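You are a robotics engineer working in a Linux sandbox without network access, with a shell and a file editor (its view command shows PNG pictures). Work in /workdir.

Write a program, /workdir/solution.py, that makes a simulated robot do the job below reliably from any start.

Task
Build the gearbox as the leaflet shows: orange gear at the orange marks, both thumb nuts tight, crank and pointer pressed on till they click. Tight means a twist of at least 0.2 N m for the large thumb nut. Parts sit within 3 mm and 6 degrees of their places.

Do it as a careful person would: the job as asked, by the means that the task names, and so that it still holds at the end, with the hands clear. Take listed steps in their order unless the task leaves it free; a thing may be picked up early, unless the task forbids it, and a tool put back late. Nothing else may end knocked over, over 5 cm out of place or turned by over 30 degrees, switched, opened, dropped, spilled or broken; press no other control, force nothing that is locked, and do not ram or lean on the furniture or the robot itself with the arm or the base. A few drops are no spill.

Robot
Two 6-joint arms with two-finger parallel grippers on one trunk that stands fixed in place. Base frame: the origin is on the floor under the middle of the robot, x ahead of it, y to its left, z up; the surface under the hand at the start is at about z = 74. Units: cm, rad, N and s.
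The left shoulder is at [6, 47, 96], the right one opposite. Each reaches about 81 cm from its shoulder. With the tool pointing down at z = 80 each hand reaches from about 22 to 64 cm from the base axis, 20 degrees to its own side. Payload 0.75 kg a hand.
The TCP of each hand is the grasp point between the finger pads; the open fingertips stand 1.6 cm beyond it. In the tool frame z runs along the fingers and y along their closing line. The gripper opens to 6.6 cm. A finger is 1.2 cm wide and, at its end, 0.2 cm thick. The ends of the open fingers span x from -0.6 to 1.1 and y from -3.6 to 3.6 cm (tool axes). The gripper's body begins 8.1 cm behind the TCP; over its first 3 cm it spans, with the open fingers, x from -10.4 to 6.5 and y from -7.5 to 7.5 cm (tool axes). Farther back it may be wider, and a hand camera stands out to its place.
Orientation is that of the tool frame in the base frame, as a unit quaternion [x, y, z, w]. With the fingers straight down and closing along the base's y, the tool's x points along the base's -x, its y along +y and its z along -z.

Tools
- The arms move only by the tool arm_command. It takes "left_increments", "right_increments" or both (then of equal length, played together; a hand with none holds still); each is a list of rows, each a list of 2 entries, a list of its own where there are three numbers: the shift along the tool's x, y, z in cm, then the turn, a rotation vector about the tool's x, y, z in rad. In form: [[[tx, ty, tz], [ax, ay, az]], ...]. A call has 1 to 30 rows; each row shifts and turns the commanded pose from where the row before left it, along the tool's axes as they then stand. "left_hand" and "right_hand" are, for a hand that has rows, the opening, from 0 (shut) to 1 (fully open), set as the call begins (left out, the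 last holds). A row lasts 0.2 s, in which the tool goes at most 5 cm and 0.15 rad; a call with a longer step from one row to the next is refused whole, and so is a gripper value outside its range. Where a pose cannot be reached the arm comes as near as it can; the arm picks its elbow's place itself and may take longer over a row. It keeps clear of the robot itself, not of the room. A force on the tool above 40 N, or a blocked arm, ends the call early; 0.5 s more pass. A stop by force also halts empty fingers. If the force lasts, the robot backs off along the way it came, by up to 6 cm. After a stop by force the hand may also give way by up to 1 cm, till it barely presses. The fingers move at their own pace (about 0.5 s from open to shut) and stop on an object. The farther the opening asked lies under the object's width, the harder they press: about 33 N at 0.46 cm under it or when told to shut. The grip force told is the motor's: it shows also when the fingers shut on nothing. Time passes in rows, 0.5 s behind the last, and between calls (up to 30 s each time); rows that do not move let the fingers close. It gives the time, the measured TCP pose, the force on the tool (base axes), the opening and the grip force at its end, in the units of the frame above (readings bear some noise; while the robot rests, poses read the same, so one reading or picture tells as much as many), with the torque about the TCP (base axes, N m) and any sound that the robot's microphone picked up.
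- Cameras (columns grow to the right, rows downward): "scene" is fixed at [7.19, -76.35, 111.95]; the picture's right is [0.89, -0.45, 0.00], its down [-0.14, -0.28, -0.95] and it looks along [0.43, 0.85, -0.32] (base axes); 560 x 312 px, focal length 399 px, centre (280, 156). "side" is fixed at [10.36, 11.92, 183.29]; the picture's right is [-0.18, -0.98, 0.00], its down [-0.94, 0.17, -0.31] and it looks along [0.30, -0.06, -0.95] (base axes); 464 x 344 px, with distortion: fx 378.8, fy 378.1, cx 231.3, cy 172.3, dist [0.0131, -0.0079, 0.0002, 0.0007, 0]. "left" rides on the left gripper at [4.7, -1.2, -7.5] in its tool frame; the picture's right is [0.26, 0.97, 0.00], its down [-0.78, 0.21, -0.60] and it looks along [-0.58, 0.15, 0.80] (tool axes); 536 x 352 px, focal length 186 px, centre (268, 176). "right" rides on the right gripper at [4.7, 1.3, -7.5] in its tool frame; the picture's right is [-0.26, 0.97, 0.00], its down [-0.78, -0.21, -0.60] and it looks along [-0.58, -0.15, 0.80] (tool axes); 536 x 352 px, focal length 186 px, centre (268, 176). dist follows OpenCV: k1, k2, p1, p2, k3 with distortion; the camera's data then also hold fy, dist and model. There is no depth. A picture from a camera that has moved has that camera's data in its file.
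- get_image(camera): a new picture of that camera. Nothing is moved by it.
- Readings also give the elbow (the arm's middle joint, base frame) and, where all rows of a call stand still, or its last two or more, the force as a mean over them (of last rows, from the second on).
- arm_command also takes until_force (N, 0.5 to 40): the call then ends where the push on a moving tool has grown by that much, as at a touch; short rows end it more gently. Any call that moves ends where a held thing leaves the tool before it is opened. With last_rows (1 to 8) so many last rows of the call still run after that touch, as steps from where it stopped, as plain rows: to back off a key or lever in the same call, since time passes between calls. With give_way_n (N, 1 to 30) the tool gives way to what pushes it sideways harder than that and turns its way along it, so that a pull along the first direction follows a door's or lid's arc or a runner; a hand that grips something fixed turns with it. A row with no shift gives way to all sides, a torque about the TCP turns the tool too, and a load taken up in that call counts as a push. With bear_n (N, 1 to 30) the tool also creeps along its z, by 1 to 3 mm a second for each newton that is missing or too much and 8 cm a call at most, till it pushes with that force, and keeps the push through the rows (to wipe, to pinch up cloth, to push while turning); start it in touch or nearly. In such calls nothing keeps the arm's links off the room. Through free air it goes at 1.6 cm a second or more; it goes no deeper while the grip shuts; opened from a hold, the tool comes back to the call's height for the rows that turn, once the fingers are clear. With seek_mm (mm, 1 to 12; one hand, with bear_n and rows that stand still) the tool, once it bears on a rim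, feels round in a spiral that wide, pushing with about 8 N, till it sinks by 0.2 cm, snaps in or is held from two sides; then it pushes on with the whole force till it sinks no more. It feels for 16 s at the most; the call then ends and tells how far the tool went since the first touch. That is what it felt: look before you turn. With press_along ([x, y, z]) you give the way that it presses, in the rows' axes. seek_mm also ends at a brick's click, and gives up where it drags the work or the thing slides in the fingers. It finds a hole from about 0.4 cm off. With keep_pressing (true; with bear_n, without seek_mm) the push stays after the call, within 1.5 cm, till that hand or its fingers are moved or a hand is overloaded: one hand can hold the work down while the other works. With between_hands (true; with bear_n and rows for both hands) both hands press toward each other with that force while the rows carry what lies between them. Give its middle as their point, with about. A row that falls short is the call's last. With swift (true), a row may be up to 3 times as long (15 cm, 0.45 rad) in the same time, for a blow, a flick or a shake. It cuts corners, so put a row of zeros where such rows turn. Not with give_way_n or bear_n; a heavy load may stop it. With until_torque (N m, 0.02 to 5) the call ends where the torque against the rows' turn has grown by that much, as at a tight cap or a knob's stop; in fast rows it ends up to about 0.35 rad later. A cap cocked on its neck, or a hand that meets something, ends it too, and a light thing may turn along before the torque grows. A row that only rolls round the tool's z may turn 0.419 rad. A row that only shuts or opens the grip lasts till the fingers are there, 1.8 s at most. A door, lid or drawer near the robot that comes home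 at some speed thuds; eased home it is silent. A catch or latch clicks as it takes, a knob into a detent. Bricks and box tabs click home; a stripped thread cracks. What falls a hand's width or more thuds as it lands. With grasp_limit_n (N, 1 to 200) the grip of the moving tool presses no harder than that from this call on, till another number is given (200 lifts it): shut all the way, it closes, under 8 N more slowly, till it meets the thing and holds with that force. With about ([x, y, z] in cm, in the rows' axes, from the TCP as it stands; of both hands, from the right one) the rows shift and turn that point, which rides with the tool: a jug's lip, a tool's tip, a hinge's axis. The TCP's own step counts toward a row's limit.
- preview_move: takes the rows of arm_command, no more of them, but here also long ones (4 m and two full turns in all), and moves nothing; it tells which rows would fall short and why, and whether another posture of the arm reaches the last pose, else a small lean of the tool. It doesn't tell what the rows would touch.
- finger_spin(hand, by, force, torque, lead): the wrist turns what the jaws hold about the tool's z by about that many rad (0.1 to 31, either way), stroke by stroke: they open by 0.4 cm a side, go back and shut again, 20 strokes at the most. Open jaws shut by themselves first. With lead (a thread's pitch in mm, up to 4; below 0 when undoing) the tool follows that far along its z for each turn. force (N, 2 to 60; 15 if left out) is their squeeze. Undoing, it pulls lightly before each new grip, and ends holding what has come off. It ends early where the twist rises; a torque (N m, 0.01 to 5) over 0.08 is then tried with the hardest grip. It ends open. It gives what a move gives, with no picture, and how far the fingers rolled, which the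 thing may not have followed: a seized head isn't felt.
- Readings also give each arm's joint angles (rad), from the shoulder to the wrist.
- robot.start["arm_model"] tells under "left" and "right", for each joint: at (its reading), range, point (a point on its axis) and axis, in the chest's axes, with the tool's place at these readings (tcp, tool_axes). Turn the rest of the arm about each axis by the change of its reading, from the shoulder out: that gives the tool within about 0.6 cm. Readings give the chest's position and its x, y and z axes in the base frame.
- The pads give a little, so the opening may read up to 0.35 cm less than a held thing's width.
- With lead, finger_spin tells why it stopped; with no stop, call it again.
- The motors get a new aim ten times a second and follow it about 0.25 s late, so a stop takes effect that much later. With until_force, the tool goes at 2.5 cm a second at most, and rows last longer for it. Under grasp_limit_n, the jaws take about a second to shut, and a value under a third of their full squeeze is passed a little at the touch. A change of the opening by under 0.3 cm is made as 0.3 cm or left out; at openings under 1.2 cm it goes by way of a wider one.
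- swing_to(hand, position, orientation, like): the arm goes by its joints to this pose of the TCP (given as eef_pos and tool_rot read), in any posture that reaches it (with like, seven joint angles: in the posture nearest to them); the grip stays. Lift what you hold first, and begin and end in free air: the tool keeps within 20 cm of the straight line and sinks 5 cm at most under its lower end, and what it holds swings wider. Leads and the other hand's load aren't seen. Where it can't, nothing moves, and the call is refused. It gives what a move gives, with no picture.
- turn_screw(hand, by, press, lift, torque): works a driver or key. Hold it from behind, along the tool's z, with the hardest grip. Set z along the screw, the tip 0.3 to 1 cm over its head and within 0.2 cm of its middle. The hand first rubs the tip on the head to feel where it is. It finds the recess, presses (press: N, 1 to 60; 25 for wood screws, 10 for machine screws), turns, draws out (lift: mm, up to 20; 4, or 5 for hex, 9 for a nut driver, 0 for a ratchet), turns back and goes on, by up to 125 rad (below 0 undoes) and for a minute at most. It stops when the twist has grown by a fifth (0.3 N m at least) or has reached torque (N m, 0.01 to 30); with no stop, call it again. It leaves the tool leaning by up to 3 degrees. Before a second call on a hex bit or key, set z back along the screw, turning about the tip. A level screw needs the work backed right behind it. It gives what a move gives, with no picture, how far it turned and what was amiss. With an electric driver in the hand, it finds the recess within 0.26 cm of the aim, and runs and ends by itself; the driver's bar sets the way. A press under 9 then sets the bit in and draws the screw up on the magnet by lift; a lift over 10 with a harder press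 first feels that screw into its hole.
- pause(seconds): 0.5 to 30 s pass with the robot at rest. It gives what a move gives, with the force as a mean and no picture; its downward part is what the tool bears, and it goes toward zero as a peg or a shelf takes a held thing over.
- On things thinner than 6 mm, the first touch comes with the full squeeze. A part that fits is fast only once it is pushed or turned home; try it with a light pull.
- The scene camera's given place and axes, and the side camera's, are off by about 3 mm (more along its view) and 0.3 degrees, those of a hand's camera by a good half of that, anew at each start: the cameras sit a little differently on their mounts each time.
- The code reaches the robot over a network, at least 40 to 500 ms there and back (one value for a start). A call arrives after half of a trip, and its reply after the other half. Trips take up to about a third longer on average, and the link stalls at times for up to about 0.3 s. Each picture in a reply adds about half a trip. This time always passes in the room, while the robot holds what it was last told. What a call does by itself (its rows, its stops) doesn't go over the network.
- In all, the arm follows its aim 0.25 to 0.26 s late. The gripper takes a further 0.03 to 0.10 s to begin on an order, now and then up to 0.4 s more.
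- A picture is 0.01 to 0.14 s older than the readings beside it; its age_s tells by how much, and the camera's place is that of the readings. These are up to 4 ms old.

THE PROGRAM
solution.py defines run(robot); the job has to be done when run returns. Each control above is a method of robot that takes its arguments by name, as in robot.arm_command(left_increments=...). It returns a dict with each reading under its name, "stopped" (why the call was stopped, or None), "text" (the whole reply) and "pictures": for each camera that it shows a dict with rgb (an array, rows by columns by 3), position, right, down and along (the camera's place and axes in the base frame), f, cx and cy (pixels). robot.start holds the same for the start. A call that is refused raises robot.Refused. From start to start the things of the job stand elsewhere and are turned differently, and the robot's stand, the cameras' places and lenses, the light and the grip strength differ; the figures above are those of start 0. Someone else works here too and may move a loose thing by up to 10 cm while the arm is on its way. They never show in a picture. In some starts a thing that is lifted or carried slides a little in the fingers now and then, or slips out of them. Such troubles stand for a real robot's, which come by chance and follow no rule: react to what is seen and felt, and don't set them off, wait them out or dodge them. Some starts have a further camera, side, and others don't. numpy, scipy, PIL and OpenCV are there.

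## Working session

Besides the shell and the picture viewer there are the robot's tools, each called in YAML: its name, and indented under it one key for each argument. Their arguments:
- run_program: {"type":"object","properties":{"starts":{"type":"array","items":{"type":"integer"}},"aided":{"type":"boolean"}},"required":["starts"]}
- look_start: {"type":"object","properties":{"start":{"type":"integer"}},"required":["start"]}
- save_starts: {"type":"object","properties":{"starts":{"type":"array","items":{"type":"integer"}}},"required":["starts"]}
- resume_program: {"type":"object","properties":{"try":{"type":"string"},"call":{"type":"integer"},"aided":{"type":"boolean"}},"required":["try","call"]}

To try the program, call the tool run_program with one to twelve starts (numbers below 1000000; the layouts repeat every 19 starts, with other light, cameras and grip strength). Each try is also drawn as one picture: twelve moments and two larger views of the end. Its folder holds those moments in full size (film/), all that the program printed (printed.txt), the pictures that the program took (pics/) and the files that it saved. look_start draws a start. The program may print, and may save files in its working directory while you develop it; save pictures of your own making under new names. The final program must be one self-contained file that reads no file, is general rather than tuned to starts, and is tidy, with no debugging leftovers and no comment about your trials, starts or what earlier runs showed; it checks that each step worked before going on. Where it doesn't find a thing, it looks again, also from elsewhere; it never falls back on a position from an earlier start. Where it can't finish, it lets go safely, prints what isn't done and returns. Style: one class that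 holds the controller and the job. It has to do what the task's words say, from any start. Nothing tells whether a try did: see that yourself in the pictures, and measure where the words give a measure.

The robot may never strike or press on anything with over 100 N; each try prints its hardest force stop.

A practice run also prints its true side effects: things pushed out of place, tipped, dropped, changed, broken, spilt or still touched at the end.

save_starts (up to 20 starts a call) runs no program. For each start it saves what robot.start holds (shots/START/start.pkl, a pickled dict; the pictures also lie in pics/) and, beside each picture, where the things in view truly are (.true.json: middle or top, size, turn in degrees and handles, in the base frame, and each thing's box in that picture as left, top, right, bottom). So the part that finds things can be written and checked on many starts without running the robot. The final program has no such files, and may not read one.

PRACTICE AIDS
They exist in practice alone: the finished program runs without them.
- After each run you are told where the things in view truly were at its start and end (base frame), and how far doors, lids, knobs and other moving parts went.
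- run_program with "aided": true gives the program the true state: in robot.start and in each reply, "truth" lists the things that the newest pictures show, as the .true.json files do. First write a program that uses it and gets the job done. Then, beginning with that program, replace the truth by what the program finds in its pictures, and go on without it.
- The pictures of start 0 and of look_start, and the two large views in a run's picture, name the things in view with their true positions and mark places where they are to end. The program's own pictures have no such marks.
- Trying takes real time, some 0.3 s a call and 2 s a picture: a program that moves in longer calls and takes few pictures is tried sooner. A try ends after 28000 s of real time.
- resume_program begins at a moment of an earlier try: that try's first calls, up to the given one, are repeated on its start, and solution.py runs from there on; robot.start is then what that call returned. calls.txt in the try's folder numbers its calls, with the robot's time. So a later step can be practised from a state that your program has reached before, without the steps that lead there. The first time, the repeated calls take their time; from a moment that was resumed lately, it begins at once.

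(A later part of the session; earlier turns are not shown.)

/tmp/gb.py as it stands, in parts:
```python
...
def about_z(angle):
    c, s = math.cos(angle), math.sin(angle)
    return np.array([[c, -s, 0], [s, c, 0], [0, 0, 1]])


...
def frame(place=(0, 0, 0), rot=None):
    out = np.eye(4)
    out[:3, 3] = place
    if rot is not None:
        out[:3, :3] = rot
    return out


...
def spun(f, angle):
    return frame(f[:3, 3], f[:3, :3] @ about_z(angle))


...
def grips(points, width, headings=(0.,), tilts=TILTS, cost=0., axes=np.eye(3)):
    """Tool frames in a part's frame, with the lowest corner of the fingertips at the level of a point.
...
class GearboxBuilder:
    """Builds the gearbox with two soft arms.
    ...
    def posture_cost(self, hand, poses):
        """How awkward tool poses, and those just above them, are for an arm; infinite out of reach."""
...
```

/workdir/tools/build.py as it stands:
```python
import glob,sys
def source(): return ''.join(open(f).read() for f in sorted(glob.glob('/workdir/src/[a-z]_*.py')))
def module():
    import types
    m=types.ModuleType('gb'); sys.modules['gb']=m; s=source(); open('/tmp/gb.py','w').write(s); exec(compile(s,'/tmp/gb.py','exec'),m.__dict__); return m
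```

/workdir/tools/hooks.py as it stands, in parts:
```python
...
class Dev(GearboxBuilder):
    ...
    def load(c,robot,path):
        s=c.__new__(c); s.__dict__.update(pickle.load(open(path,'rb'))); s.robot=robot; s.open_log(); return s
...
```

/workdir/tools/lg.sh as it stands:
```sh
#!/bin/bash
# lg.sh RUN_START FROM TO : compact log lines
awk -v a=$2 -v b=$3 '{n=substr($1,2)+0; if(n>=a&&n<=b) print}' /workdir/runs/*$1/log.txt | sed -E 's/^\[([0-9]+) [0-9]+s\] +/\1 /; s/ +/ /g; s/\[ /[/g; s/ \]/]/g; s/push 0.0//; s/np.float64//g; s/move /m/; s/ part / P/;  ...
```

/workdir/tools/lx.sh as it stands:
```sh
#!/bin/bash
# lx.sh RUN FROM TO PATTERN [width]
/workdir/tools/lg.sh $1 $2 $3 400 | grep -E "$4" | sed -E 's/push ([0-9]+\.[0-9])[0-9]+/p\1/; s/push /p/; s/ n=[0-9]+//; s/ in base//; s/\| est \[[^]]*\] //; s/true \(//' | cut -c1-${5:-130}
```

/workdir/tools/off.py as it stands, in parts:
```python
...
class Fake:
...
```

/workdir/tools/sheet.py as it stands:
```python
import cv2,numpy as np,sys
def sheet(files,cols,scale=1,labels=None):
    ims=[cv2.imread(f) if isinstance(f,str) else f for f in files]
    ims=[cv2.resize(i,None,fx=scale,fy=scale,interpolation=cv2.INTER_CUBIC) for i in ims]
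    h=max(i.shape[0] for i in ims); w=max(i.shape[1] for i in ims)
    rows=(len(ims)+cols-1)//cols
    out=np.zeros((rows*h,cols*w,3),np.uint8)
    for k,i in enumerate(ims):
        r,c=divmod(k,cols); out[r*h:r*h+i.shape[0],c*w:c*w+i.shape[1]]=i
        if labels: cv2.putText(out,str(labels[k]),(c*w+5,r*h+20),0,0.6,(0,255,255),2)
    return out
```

```bash
cd /workdir; tools/lx.sh 034_start81 520 2000 "push|X .*bearing|X [cg]|!!"
```

```text
529 mr e[-1.6 -1.7 -5.2] F [-4 -4 -0] p2.0 P[-5.6 -0.24 10.22] [-0.02 0.01]
531 mr e[-0.4 -0.7 2.2] F [-4 -5 5] p4.0 P[-5.87 -0.02 10.14] [-0.02 0]
532 mr e[1.1 -0.9 2.6] F [-1 -1 6] p4.8 P[-5.96 0.13 10.11] [-0.01 -0]
533 mr e[1.1 -0.7 1] F [2 2 10] p6.0 P[-6 0.07 9.95] [-0.01 -0]
534 mr e[-0 -2.1 0.7] F [-0 -2 2] p6.0 P[-5.82 -0.09 9.93] [-0.02 0]
535 X on bearing [-5.82 -0.08 9.95] axis [0.003 -0.014] | [45.9, 7.1, 84.2], 1, [83.8, 84.7])
539 X released bearing [-5.83 -0.09 10] axis [-0.003 -0.004] | [45.9, 7.1, 84.2], 1, [83.8, 84.7])
539 X costs left 0.7774292055245743 30
539 X costs right inf 0
546 ml e[0.8 0.2 0.2] F [0 0 5] p2.0 tip [-5.93 0.04 10.73]
546 X give 0.1565308755248651
547 ml e[0.6 -0.2 0.5] F [-4 5 5] p4.0 tip [-5.9 0.01 10.73]
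548 X f4 bearing [-5.9 -0.02 9.95] axis [0.026 0.008] | [46.0, 7.1, 84.2], 0, [83.8, 84.6])
549 ml e[0.5 -1 0.1] F [2 -1 9] p7.0 tip [-5.8 0.01 10.68]
550 X f7 bearing [-5.85 -0.02 9.97] axis [0.052 0.021] | [46.0, 7.0, 84.2], 0, [83.8, 84.6])
551 ml e[-0.3 -0.5 0.4] F [-1 1 10] p10.0 tip [-5.85 -0.07 10.69]
552 X f10 bearing [-5.88 -0.07 9.93] axis [0.043 0.012] | [45.9, 7.1, 84.2], 0, [83.8, 84.6])
553 ml e[0.4 -1 0.1] F [-0 1 11] p13.0 tip [-5.79 0 10.66]
554 X f13 bearing [-5.86 -0.09 9.94] axis [0.055 0.024] | [45.9, 7.0, 84.2], 0, [83.8, 84.6])
555 ml e[-0.9 0.3 -1.2] F [-2 3 16] p16.0 tip [-5.92 -0.13 10.48]
556 X f16 bearing [-5.88 -0.12 9.75] axis [0.033 0.012] | [45.8, 7.0, 84.0], 0, [83.6, 84.4])
557 ml e[-1 -0.5 -2.2] F [2 -2 19] p19.0 tip [-5.81 -0.14 10.24]
558 X f19 bearing [-5.85 -0.15 9.45] axis [0.038 0.001] | [45.8, 7.0, 83.8], 1, [83.3, 84.2])
559 ml e[-1.1 -1.3 -3.9] F [-1 2 18] p22.0 tip [-5.73 -0.15 9.8]
560 X f22 bearing [-5.79 -0.15 9] axis [0.056 0.009] | [45.8, 6.9, 83.3], 1, [82.9, 83.7])
561 ml e[-1.6 0.3 -8] F [2 -1 24] p25.0 tip [-5.89 -0.21 8.95]
562 X f25 bearing [-5.85 -0.18 8.12] axis [0.016 -0.014] | [45.7, 7.0, 82.5], 1, [82.1, 82.9])
563 ml e[-1.5 -0 0.4] F [-2 5 30] p28.0 tip [-5.85 -0.19 8.97]
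564 X f28 bearing [-5.85 -0.17 8.13] axis [0.01 -0.024] | [45.7, 7.0, 82.5], 1, [82.1, 82.9])
565 ml e[-1.2 -0.3 0.2] F [-4 6 33] p31.0 tip [-5.82 -0.16 8.95]
566 X f31 bearing [-5.83 -0.13 8.15] axis [0.017 -0.026] | [45.7, 7.0, 82.5], 1, [82.1, 82.9])
570 X tamped bearing [-5.91 -0.04 8.18] axis [-0.02 -0] | [45.9, 7.1, 82.5], 3, [82.0, 82.9])
```

```bash
cd /workdir; cat tools/off.py; ls shots | tr '\n' ' '; sed -n 1,60p tools/t_find.py | head -20; cat tools/sub.py
```

```text
import sys,time,pickle,glob; sys.path.insert(0,'/workdir/tools')
import build; gb=build.module(); from gb import *
from sheet import sheet
import dev
np.set_printoptions(precision=3,suppress=True,linewidth=200)
def tpose(t,shape):
    z=t['foot_top_z'][0]; return frame([*t['centre'][:2],z],about_z(np.radians(t['yaw'])))
def groups(b): return {'gearbox base':[b.base],'red-sealed bearing':b.bearings,'pillar sleeve':b.sleeves,'bearing bridge':[b.bridge],'large thumb nut':b.nuts,'hand crank':[b.crank],'pointer cap':[b.pointer],**{g.name+' shaft':[g] for g in b.gears}}
def from_truth(b,T,sig=(.3,.3,.05,.005,.005,.03)):
    for name,L in groups(b).items():
        for th,t in zip(L,[t for t in T if t['name']==name]):
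            if t['tilt']<5: b.assume(th,tpose(t,th.shape),sig if th is not b.base else (.05,.05,.01,.001,.001,.006))
def overlay(b,view,things=None,scale=2,crop=None):
    im=cv2.resize((255*np.clip(view.rgb[...,::-1]/255,0,1)**.8).astype(np.uint8),None,fx=scale,fy=scale,interpolation=cv2.INTER_CUBIC)
    seen=b.in_view(view); tc=inverse(b.pose_of(view.hand.camera))
    for t in things or seen:
        s=b.visible_outline(view,t,seen)
        if not len(s.points): continue
        px=project(view,apply(tc@b.pose_of(t),s.points)); col=(255,255,0) if t.support is None else (0,255,0) if t.support>.6 else (0,0,255)
        if 'green' in t.name and col[0]==col[2]==0: col=(255,0,255)
        for p in px: cv2.circle(im,tuple(np.round((p+.5)*scale*8-4).astype(int)),5,col,-1,cv2.LINE_AA,3)
    return im if crop is None else im[crop[1]*scale:crop[3]*scale,crop[0]*scale:crop[2]*scale]
class Fake:
    def __init__(s,start): s.start=start
    def get_image(s,camera): return {'pictures':{camera:s.pic}}
0 1 10 11 12 13 14 15 16 17 18 2 3 4 5 6 7 8 9 from sv import *
for n in map(int,sys.argv[1:]):
    t0=time.time(); d,rb,b,V=replay(n); T=all_truth(d); ims=[]
    print(n,'leaflet',round(b.find_leaflet(),2),b.leaflet is not None and (b.leaflet[:2,3]-b.base.pose[:2,3]).round(1),end='')
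    b.review(V) if hasattr(b,'review') else b.discover(V)
    for v in V:
        b.set_joints(v.hand,v.joints); im=overlay(b,v,scale=1)
        if b.leaflet is not None:
            px=project(v,apply(inverse(b.pose_of(v.hand.camera))@b.leaflet,[[-21,10,0],[-21,0,0],[21,0,0],[21,10,0]])); cv2.polylines(im,[np.clip(px,-5000,5000).astype(np.int32)],False,(255,0,255))
        ims.append(im[:190])
    print('   ',f'{time.time()-t0:.1f}s',' '.join(f"{p.name[:2]}:{true_err(b,T,p)+(f'({p.found.value*100:.0f},{len(p.found.values)})' if p.name!='bearing' or p.found.value<.7 else '') if p.pose is not None else 'MISSING'}" for p in b.parts[1:]))
    print('      extra:',' '.join(f"{p.name[:2]}{k.centre[:2].round()}({k.value*100:.0f},{len(k.values)})" for p in [b.bearings[0],*b.gears,b.sleeves[0],b.bridge,b.nuts[0],b.pointer,b.crank] for k in p.shape.places[sum(q.shape is p.shape for q in b.parts):][:2]))
    cv2.imwrite(f'/workdir/view/f{n}R.png',sheet(ims[:13],3,1)); cv2.imwrite(f'/workdir/view/f{n}L.png',sheet(ims[13:],3,1))
def sub(f,a,b,n=1):
    f='/workdir/src/'+f if '/' not in f else f
    s=open(f).read(); assert s.count(a)>=1,(f,a); assert n==0 or s.count(a)==1,('many',f,a); open(f,'w').write(s.replace(a,b))
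```

```bash
cd /workdir; cat src/e_find.py
```

```text
    # ------------------------------------------------------------ finding

    def ground(self, view, pixel, level):
        """Where a pixel's ray meets a level."""
        camera = view.camera
        ray = camera[:3, :3] @ np.r_[(pixel - view.centre) / view.f, 1]
        return camera[:3, 3] + ray * (level - camera[2, 3]) / min(ray[2], -1e-3)

    def known_pixels(self, view, without=None):
        """For each pixel the number of the colour that known parts should give it."""
        out = np.zeros(view.free.shape, np.uint8)
        for part in self.in_view(view, 70.):
            if without is None or without is not part and without is not part.parent:
                drawn = paint(view, part.shape.looks, inverse(view.camera) @ self.pose_of(part), out.shape)
                out[drawn > 0] = drawn[drawn > 0]
        return out

    def in_range(self, view, place):
        """Whether a place is over the table, not behind the leaflet, and seen near and steeply enough to tell things apart."""
        ray = view.camera[:3, 3] - place
        if self.leaflet is not None:
            eye, point = apply(inverse(self.leaflet), [view.camera[:3, 3], place])
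            if point[2] < 0 < eye[2] and abs(eye[0] + (point - eye)[0] * eye[2] / (eye - point)[2]) < LEAFLET[0] / 2 + 2:
                return False
        return np.linalg.norm(ray) < min(46, 1.75 * ray[2]) and (AREA[0] < place[:2]).all() and (place[:2] < AREA[1]).all()

    def blobs(self, view, kind):
        """Windows on the patches of a part's colour that no known part accounts for; notes which pixels can tell."""
        known = self.known_pixels(view, self.base if kind is self.base.shape else None)
        view.usable = (view.free > 0) & ~grown((known > 0) & ((known != COLOURS.index('dark')) | (kind.colour == 'dark')), 3)
        for colour in {'yellow', 'green', 'blue', 'orange', 'white' if kind is self.base.shape else 'blue'}:
            if all(part.shows != colour for part in kind.looks):
                view.usable &= ~view.masks[colour][0]
        floor = view.masks['wood'][0] | view.masks['pale' if kind.colour in ('dark', 'white') else 'grey'][0] | grown(known, 2)
        found = []
        for mask in view.masks[kind.colour]:
            mask = mask & view.usable
            joined = cv2.morphologyEx(mask.astype(np.uint8), cv2.MORPH_CLOSE if kind.colour == 'seal' else cv2.MORPH_OPEN, np.ones((2, 2)))
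            _, labels, boxes, middles = cv2.connectedComponentsWithStats(joined)
            for label in np.flatnonzero(boxes[1:, 4] > 25) + 1:
                place = self.ground(view, middles[label], kind.level + .7)
                seen = apply(inverse(view.camera), place)
                size = 2 * kind.radius * view.f / seen[2]
                if not (self.in_range(view, place) and .25 < boxes[label, 2:4].max() / size < 2.4):
                    continue
                blob = filled(grown(labels == label, 1) & mask, kind.colour == 'seal') & view.usable
                around = grown(blob, 6) & ~grown(blob, 3) & (view.free > 0)
                if floor[around].sum() < .55 * around.sum():
                    continue
                width = min(1.1 * boxes[label, 2:4].max() + size, 700)
                zoom, corner = 90 / width, middles[label] - width / 2
                cut = lambda picture: cv2.warpAffine(picture.astype(np.float32), np.c_[zoom * np.eye(2), (.5 - corner) * zoom - .5], (90, 90))
                others = {COLOURS.index(part.shows): cut(view.masks[part.shows][0]) for part in kind.looks
                          if part.shows not in (None, kind.colour)}
                found.append(Record(view=view, corner=corner, zoom=zoom, mask=cut(blob), usable=cut(view.usable) > .5, others=others,
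                                    place=place, pixel=middles[label], middle=middle_of(cut(blob)),
                                    whole=(view.free[grown(blob, 2)] > 0).all() and not (blob[0].any() or blob[:, [0, -1]].any())))
        return found

    def likeness(self, kind, blob, pose):
        """How well a part at a pose covers a blob, and how far the blob's middle lies from that of its picture."""
        drawn = paint(blob.view, kind.looks, inverse(blob.view.camera) @ pose, blob.mask.shape, blob.corner, blob.zoom)
        own = drawn == COLOURS.index(kind.colour)
        seen = own & blob.usable
        if not seen.any():
            return 0., np.zeros(2)
        both = blob.mask[seen].sum()
        value = both / (max(seen.sum(), .6 * own.sum()) + blob.mask.sum() - both)
        for number, mask in blob.others.items():
            patch = (drawn == number) & blob.usable
            value *= .7 + .3 * (mask[patch].sum() + 3) / (patch.sum() + 5)
        return value, (blob.middle - middle_of(seen)) / blob.zoom

    def guesses(self, kind, blob):
        """For each way that a part can lie, the two poses that look most like a blob."""
        found, steps = [], 48 if kind.radius > 8 else 20
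        for number, rest in enumerate(kind.rests):
            trials = []
            for step in range(1 if abs(rest[2, 2]) > .99 and not kind.symmetry else steps // (kind.symmetry or 1)):
                pose = self.resting(kind, about_z(2 * np.pi * step / steps) @ rest, blob.place, kind.level)
                for _ in range(3):
                    value, miss = self.likeness(kind, blob, pose)
                    pose = shifted(pose, blob.place - self.ground(blob.view, blob.pixel - miss, kind.level + .7))
                    if value < .1:
                        break
                trials.append(Record(value=value - .05 * (number > 0), pose=pose, centre=apply(pose, kind.centre),
                                     upright=number == 0, view=blob.view))
            found += sorted(trials, key=lambda trial: -trial.value)[:2]
        return sorted(found, key=lambda trial: -trial.value)

    def candidates(self, views, kind):
        """Where the pictures show something like a part of this kind that isn't known, the likeliest first."""
        found = [self.guesses(kind, blob)[0] for view in views for blob in self.blobs(view, kind)]
        found, places = sorted((one for one in found if one.value > .45), key=lambda one: -one.value), []
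        for one in found:
            near = [place for place in places if np.linalg.norm((place.centre - one.centre)[:2]) < max(2.6, kind.radius)]
            if not near:
                one.values = {}
                places.append(one)
            (near or [one])[0].values.setdefault(id(one.view), one.value - .45)
        return sorted(places, key=lambda place: -sum(list(place.values.values())[:3]))

    def votes(self, kind, pose, views, slack):
        """For each picture that can tell, how well it shows the part at a pose or within the slack of it, and its blob."""
        found = []
        for view in views:
            to_camera = inverse(view.camera) @ pose
            centre = apply(to_camera, kind.centre)
            if centre[2] < 5:
                continue
            pixel, scale, trials = project(view, centre[None])[0], centre[2] / view.f, []
            for blob in view.blobs:
                if np.linalg.norm(blob.pixel - pixel) * scale < .8 * kind.radius + 2 * slack:
                    shift = view.camera[:3, :2] @ self.likeness(kind, blob, pose)[1] * scale
                    value = self.likeness(kind, blob, shifted(pose, shift))[0] * math.exp(-.15 * shift @ shift / slack ** 2)
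                    trials.append((value, blob))
            if trials:
                value, blob = max(trials, key=lambda trial: trial[0])
                found.append((max(value, .25), 1. if blob.whole else .4, blob))
            elif (pick(view.usable.view(np.uint8), project(view, apply(to_camera, kind.points[::7]))[None], 0) > 0).mean() > .9:
                found.append((.25, .5, None))
        return found

    def recognise(self, views, kind, slack):
        """The poses in which the pictures agree that a part of this kind lies that isn't known, the likeliest first."""
        for view in views:
            view.blobs = self.blobs(view, kind)

        def score(pose):
            votes = sorted(vote[:2] for vote in self.votes(kind, pose, views, slack))
            votes = np.array(votes[len(votes) > 2:] + [(.4, .2)])
            lowest = apply(pose, kind.points)[:, 2].min() - kind.level
            return votes[:, 0] @ votes[:, 1] / votes[:, 1].sum() - .06 * max(0, abs(lowest) - .3) ** 2 / slack

        ways = .2 * math.sqrt(kind.radius) * np.eye(3)[:2 if kind is self.base.shape else 3]
        slides = [lambda pose, size, way=way: shifted(pose, size * way) for way in ways]
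        turns = [lambda pose, size, axis=axis: turned(pose, size * axis, apply(pose, kind.centre)) for axis in .2 * np.eye(3)]
        left, found = sorted((blob for view in views for blob in view.blobs), key=lambda blob: (not blob.whole, blob.zoom)), []
        while left:
            starts = [(score(one.pose) - .03 * (not one.upright), one) for one in self.guesses(kind, left.pop(0)) if one.value > .35]
            trials = []
            for value, one in sorted(starts, key=lambda start: -start[0])[:4]:
                if value > max(.36, max(start[0] for start in starts) - .12):
                    value, pose = climb(score, one.pose, slides + turns[2:])
                    trials.append(Record(value=value - .03 * (not one.upright), pose=pose, rests=True))
                    if kind is not self.base.shape and .45 < value < .8:
                        value, pose = climb(score, pose, slides + turns)
                        trials.append(Record(value=value - .09, pose=pose, rests=False))
            best = max(trials, key=lambda trial: trial.value, default=None)
            if best and best.value > .48:
                seen = [blob for value, _, blob in self.votes(kind, best.pose, views, slack) if value > .5]
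                best.centre, best.views = apply(best.pose, kind.centre), len(seen)
                found.append(best)
                if best.value > .62:
                    left = [blob for blob in left if not any(blob.view is other.view and np.linalg.norm(blob.pixel - other.pixel) < 8 for other in seen)]
        return apart(sorted(found, key=lambda one: -(one.value - .4) * min(one.views, 4) ** .5), max(2, .8 * kind.radius))

    def bores(self, view):
        """The round dark spots in a picture that could top a standing sleeve: their places, and how well its outline fits."""
        cell, size = .125, 560
        corner = np.r_[view.camera[:2, 3] - cell * size / 2, TABLE + 5.2]
        lens = np.array([[view.f, 0, view.centre[0]], [0, view.f, view.centre[1]], [0, 0, 1]])
        plane = lens @ (inverse(view.camera) @ frame(corner, cell * np.eye(3)))[:3, [0, 1, 3]]
        usable = (view.free > 0) & ~grown(self.known_pixels(view), 2) & view.masks['dull'][0]
        darkness, usable = (cv2.warpPerspective(picture.astype(np.float32), plane, (size, size), flags=cv2.WARP_INVERSE_MAP | cv2.INTER_LINEAR)
                            for picture in (view.maps['dark'], usable))
        rim = cv2.circle(np.zeros((11, 11), np.uint8), (5, 5), 5, 1)
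        depth = (cv2.blur(darkness, (5, 5)) - cv2.dilate(darkness, rim)) * (cv2.blur(usable, (5, 5)) > .6)
        rows, columns = np.nonzero((depth > .12) & (depth == cv2.dilate(depth, np.ones((9, 9), np.uint8))))
        found = []
        for place in corner + cell * np.c_[columns, rows, 0 * rows]:
            to_camera = inverse(view.camera) @ frame(place - 5 * UP)
            if self.in_range(view, place):
                value = outline_match(view, outline(view, self.sleeves[0].shape.edges[:1], to_camera, 1.5), to_camera, 3)
                found += [Record(place=place, value=value, eye=view.camera[:3, 3])] * bool(value > .4)
        return found

    def standing(self, views, kind, slack):
        """The poses in which the pictures agree that the bore of a standing sleeve shows, the likeliest first."""
        spots, found = [view.bores for view in views if kind is self.sleeves[0].shape], []
        for place in (spot.place for seen in spots for spot in seen):
            away = lambda spot: np.linalg.norm(spot.place - place)
            near = [spot for spot in (min(seen, key=away) for seen in spots if seen) if away(spot) < 3 * slack]
            rays = np.array([(spot.place - spot.eye) / np.linalg.norm(spot.place - spot.eye) for spot in near])
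            across = np.eye(3) - rays[:, None] * rays[..., None]
            gaps = np.array([spot.place - place for spot in near])[..., None]
            shift = np.linalg.solve(across.sum(0) + np.diag([0, 0, 2 * slack]), (across @ gaps).sum(0))
            agree = np.exp(-.5 * np.square(across @ (gaps - shift) / slack).sum((1, 2)))
            pose = frame(place + shift[:, 0] - 5 * UP)
            found.append(Record(value=agree @ [spot.value ** 2 for spot in near] - shift[2, 0] ** 2, views=len(near),
                                pose=pose, centre=apply(pose, kind.centre), rests=True))
        return apart(sorted((one for one in found if one.value > .3), key=lambda one: -one.value), 1.5)

    def sight(self, view, part, pose):
        """Takes a recognised pose as a rough measurement, and fits the outline from there."""
        ray = (pose - self.pose_of(view.hand.camera))[:3, 3]
        self.pin(part, view.hand.camera, pose, [.15, .15, 1., .1, .1, .05], aligning(UP, ray / np.linalg.norm(ray)))
        self.correct(view, [part], 5)

    def map_table(self, view):
        """Notes for each square centimetre of the table that is in sight whether it shows wood or something pale."""
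        seen = apply(inverse(view.camera), GRID)
        near = np.flatnonzero((seen[:, 2] > 5) & (np.linalg.norm(seen, axis=1) < 55))
        pixels = np.round(project(view, seen[near])).astype(int)
        inside = (pixels >= 0).all(1) & (pixels < view.free.shape[::-1]).all(1)
        near, (u, v) = near[inside], pixels[inside].T
        clear = (view.free[v, u] > 0) & ~grown(self.known_pixels(view), 3)[v, u]
        near, u, v = near[clear], u[clear], v[clear]
        self.wood[near] += .5 * (2. * view.masks['wood'][0][v, u] - 1 - self.wood[near])
        self.paper[near] += .5 * (view.masks['pale'][0][v, u] - self.paper[near])

    def on_table(self, values, points):
        """What a map of the table holds at these points."""
        cells = np.clip(np.round(points[..., :2] - AREA[0]).astype(int), 0, AREA[1] - AREA[0] - 1)
        return values.reshape(AREA[1] - AREA[0])[cells[..., 0], cells[..., 1]]

    def find_leaflet(self):
        """Finds the leaflet's lower edge, behind the base, with wood before it and paper behind it."""
        along = np.arange(-20, 21, 2.)
        strips = [np.array([(x, y) for x in depths for y in ys]) for depths, ys in (
            ((-2, -1), along), ((1, 2), along), ((1, 2, 3), (-24, -23, 23, 24)))]
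        places = self.pose_of(self.base)[:2, 3] + np.mgrid[10:34:.5, -18:18].reshape(2, -1).T
        best = 0.
        for heading in np.radians(np.arange(-40, 41, 2)):
            before, behind, beside = (places[:, None] + strip @ about_z(heading)[:2, :2].T for strip in strips)
            scores = self.on_table(self.wood, before).mean(1) + self.on_table(self.paper - self.wood, behind).mean(1) / 2
            scores += .3 * self.on_table(self.wood, beside).mean(1)
            if scores.max() > best:
                best, place, yaw = scores.max(), places[scores.argmax()], heading
        if best > .9:
            self.leaflet = frame([*place, TABLE], about_z(yaw) @ about_y(LEAFLET_LEAN) @ np.array([[0, 0, -1], [-1, 0, 0], [0, 1, 0]]))

    def view_of(self, hand, target, distance, heading=0., tilt=0.):
        self.travel(hand, self.clear_pose(hand, self.viewing(hand, target, distance, heading, tilt)), None if hand.held else WIDEST)
        view = self.look(hand)
        self.map_table(view)
        view.bores = self.bores(view)
        return view

    def find_base(self, hand):
        """Finds the base in this hand's pictures, however far it or the arm is from where it was thought to be."""
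        spots = [] if self.base.pose is None else [self.base.pose[:2, 3]]
        for x, y in spots + [(47, 0), (52, 12), (40, 12), (40, -12), (52, -12), (30, 0)]:
            self.travel(hand, self.viewing(hand, np.array([x, y, TABLE]), 31., .6 * hand.side), None if hand.held else WIDEST)
            view = self.photograph(hand)
            for found in self.recognise([view], self.base.shape, 1.)[:1]:
                if self.base.pose is None:
                    self.assume(self.base, found.pose, [4, 4, .01, .001, .001, .3])
                self.sight(view, self.base, found.pose)
                if (self.base.support or 0) > .6:
                    return
        raise Unfinished('the base was not found')

    def missing(self, kind=None):
        return [part for part in self.parts if part.pose is None and (kind is None or part.shape is kind)]

    def lose(self, part):
        part.last, part.pose, part.parent, part.seat = apply(self.pose_of(part), part.shape.centre), None, None, None

    def inspect(self, kind, place, shift=0.):
        """Looks at a place closely from several sides, and takes over the parts of a kind that it recognises."""
        hand, views = self.hands[int(place[1] < 0)], []
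        for heading, tilt in ((.6, .45), (-.6, .25), (0, -.15), (1.2, .55)):
            views.append(self.view_of(hand, place, 21., (heading + .3 * shift) * hand.side, tilt - .2 * shift))
            if len(views) > 1 and self.adopt(views, kind, place):
                return

    def adopt(self, views, kind, place):
        """Takes over the parts of a kind that the pictures agree on. True if one of them is near the place."""
        found = [one for one in self.standing(views, kind, .35) if one.value > .65 and one.views > 1]
        found = found or [one for one in self.recognise(views, kind, .4) if one.value > .55 and one.views > 1]
        there = False
        for part, one in zip(self.missing(kind), found):
            tilt, supports = .03 if one.rests and not kind.teeth else .12, []
            self.assume(part, one.pose, [.25, .25, .25, tilt, tilt, .1])
            for view in views:
                self.set_joints(view.hand, view.joints)
                self.correct(view, [part], 7)
                supports.append(.6 if part.support is None else part.support)
            part.found = one
            if min(one.value, .8) + np.mean(sorted(supports)[-2:]) < 1.25:
                part.pose = None
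            there |= part.pose is not None and np.linalg.norm(one.centre - place) < kind.radius + 2
        return there

    def search(self, spots, views=(), shift=0.):
        """Takes pictures of spots on the table, each from a heading, and inspects what looks like a missing part."""
        views = list(views)
        for x, y, heading in spots:
            hand = self.hands[int(y < 0)]
            views.append(self.view_of(hand, np.array([x, y, TABLE]), 31., heading * hand.side))
            del views[-1].maps, views[-1].rgb
        for kind in {id(part.shape): part.shape for part in self.missing()}.values():
            most = len(self.missing(kind)) + 3
            for place in self.standing(views, kind, .7)[:most] + self.candidates(views, kind)[:most]:
                known = [apply(self.pose_of(part), part.shape.centre) for part in self.parts if part.pose is not None]
                if self.missing(kind) and np.linalg.norm(known - place.centre, axis=1).min() > 2:
                    self.inspect(kind, place.centre, shift)

    def survey(self, shift=0., views=()):
        spots = [(30, 8, .4), (46, 22, 0), (62, 22, 0), (66, 40, 0), (56, 58, .3), (45, 42, 0), (34, 58, .2), (24, 46, 0), (28, 32, .3)]
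        self.search([(x + 5 * shift, y + 4 * shift if side > 0 else min(8 - y, -2) - 4 * shift, heading + .4 * shift)
                     for side in (1, -1) for x, y, heading in spots], views, shift)

    def find_lost(self):
        """Looks for the parts that have gone from their places, near these places."""
        for part in self.missing():
            for reach in (0, 9):
                if part.pose is None and part.last is not None:
                    x, y = np.clip(part.last[:2], (24, -55), (66, 65))
                    self.search([(x - reach, y, .5), (x + reach, y, -.3), (x, y - reach, 0), (x, y + reach, .5)][:4 if reach else 2])
            part.last = None

    def get_ready(self):
        """Learns how the cameras and joints sit, and where the base, the leaflet and the parts are."""
        views = []
        for hand in self.hands:
            self.park(hand)
            self.fit_mount(self.photograph(hand))
        for hand in self.hands[::-1]:
            self.find_base(hand)
            place = self.base.pose[:3, 3].copy()
            for ahead, distance, heading, tilt in ((14, 31, .6, .35), (0, 25, .9, .1), (0, 25, 0, 0), (0, 25, .5, .6)):
                views.append(self.view_of(hand, place + [ahead, 0, 0], distance, heading * hand.side, tilt))
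                del views[-1].maps, views[-1].rgb
                if ahead:
                    self.find_leaflet()
        self.survey(views=views)
        self.find_leaflet()
```

```bash
cd /workdir/tools; cat > t_vert.py <<'EOF'
from off import *
import json
for n in range(19):
    st=pickle.load(open(f'/workdir/shots/{n}/start.pkl','rb')); b=GearboxBuilder(Fake(st))
    T=[]
    for f in glob.glob(f'/workdir/shots/{n}/**/*.true.json',recursive=True):
        d=json.load(open(f)); T+=d if isinstance(d,list) else d.get('things',d.get('truth',[]))
    t=[t for t in T if t['name']=='gearbox base'][0]; B=frame([*t['centre'][:2],74.],about_z(np.radians(t['yaw'])))
    out=[]
    for x in POCKETS:
        r=[]
        for z in (8.4,10.8):
            for tilt in np.radians([0,4,8,12,16,20,25,30]):
                g=grips([(0,0,z)],.6,tilts=[tilt])[0]; P=np.array([spun(B@frame([x,0,0]),a)@g.frame for a in ROUND])
                c=[b.posture_cost(h,P).min() for h in b.hands]
                if np.isfinite(min(c)): r.append(f'{np.degrees(tilt):.0f}{"lr"[int(np.argmin(c))]}({min(c):.1f})'); break
        out.append('/'.join(r))
    print(n,t['centre'][:2],t['yaw'],*out)
EOF
python t_vert.py
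```

```text
0 [43.4, 4.3] -82.0 0l(0.0)/0l(0.0) 0l(0.0)/0l(0.1) 0l(1.5)/4l(0.8) 4r(1.1)/8r(0.5)
1 [46.0, 6.3] -82.0 0l(0.0)/0l(0.0) 0l(0.0)/0l(0.1) 0l(1.9)/4l(1.0) 12l(1.1)/16l(0.6)
2 [48.1, -0.3] -86.0 0l(1.9)/4l(1.0) 12l(0.9)/12l(1.2) 12r(0.8)/12r(1.0) 4r(0.8)/4r(1.1)
3 [48.7, 4.9] -109.0 0l(0.9)/0l(1.2) 4l(1.0)/8l(0.5) 8l(1.2)/12l(0.6) 12r(0.8)/12r(1.1)
4 [45.6, 6.7] -89.0 0l(0.0)/0l(0.0) 0l(0.0)/0l(0.1) 0l(1.1)/0l(1.5) 12l(0.5)/12l(0.7)
5 [46.2, 1.4] -91.0 0l(0.3)/0l(0.5) 4l(1.1)/8l(0.5) 12r(0.7)/12r(0.9) 0r(1.4)/4r(0.8)
6 [53.3, 15.2] -88.0 0l(0.0)/0l(0.0) 0l(0.1)/0l(0.2) 0l(1.3)/0l(1.8) 8l(1.1)/12l(0.6)
7 [50.3, 0.3] -68.0 4l(0.8)/4l(1.1) 16l(0.6)/16l(0.8) 20r(0.8)/20r(1.0) 16r(0.6)/16r(0.8)
8 [49.8, -1.1] -81.0 8l(0.7)/8l(1.0) 16l(1.1)/16l(1.4) 12r(1.2)/16r(0.7) 8r(0.7)/8r(0.9)
9 [45.4, -6.2] -87.0 8r(1.3)/12r(0.7) 0r(1.2)/0r(1.7) 0r(0.0)/0r(0.1) 0r(0.0)/0r(0.0)
10 [44.8, 14.1] -83.0 0l(0.0)/0l(0.0) 0l(0.0)/0l(0.0) 0l(0.0)/0l(0.0) 0l(0.0)/0l(0.1)
11 [53.9, 9.4] -105.0 0l(2.2)/4l(1.0) 8l(0.7)/8l(1.0) 12l(0.9)/12l(1.2) 16l(1.2)/20l(0.7)
12 [52.0, 5.0] -90.0 0l(1.5)/4l(0.8) 8l(1.3)/12l(0.7) 16l(1.3)/20l(0.8) 20r(1.4)/25r(0.8)
13 [43.8, -5.6] -83.0 8l(0.5)/8l(0.7) 0r(0.8)/0r(1.0) 0r(0.0)/0r(0.0) 0r(0.0)/0r(0.0)
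14 [44.6, 3.6] -87.0 0l(0.0)/0l(0.0) 0l(0.3)/0l(0.5) 8l(0.5)/8l(0.7) 4r(1.0)/8r(0.5)
15 [49.0, 3.7] -95.0 0l(0.7)/0l(1.0) 8l(0.5)/8l(0.8) 12l(1.3)/16l(0.8) 12r(0.9)/12r(1.1)
16 [47.2, 10.9] -88.0 0l(0.0)/0l(0.0) 0l(0.0)/0l(0.0) 0l(0.2)/0l(0.4) 4l(0.9)/4l(1.2)
17 [49.0, 4.5] -98.0 0l(0.6)/0l(0.8) 4l(1.1)/8l(0.5) 12l(0.9)/12l(1.1) 12r(1.1)/16r(0.6)
18 [49.0, 1.0] -91.0 4l(0.8)/4l(1.0) 12l(0.8)/12l(1.0) 16r(0.9)/16r(1.1) 8r(0.7)/8r(0.9)
```

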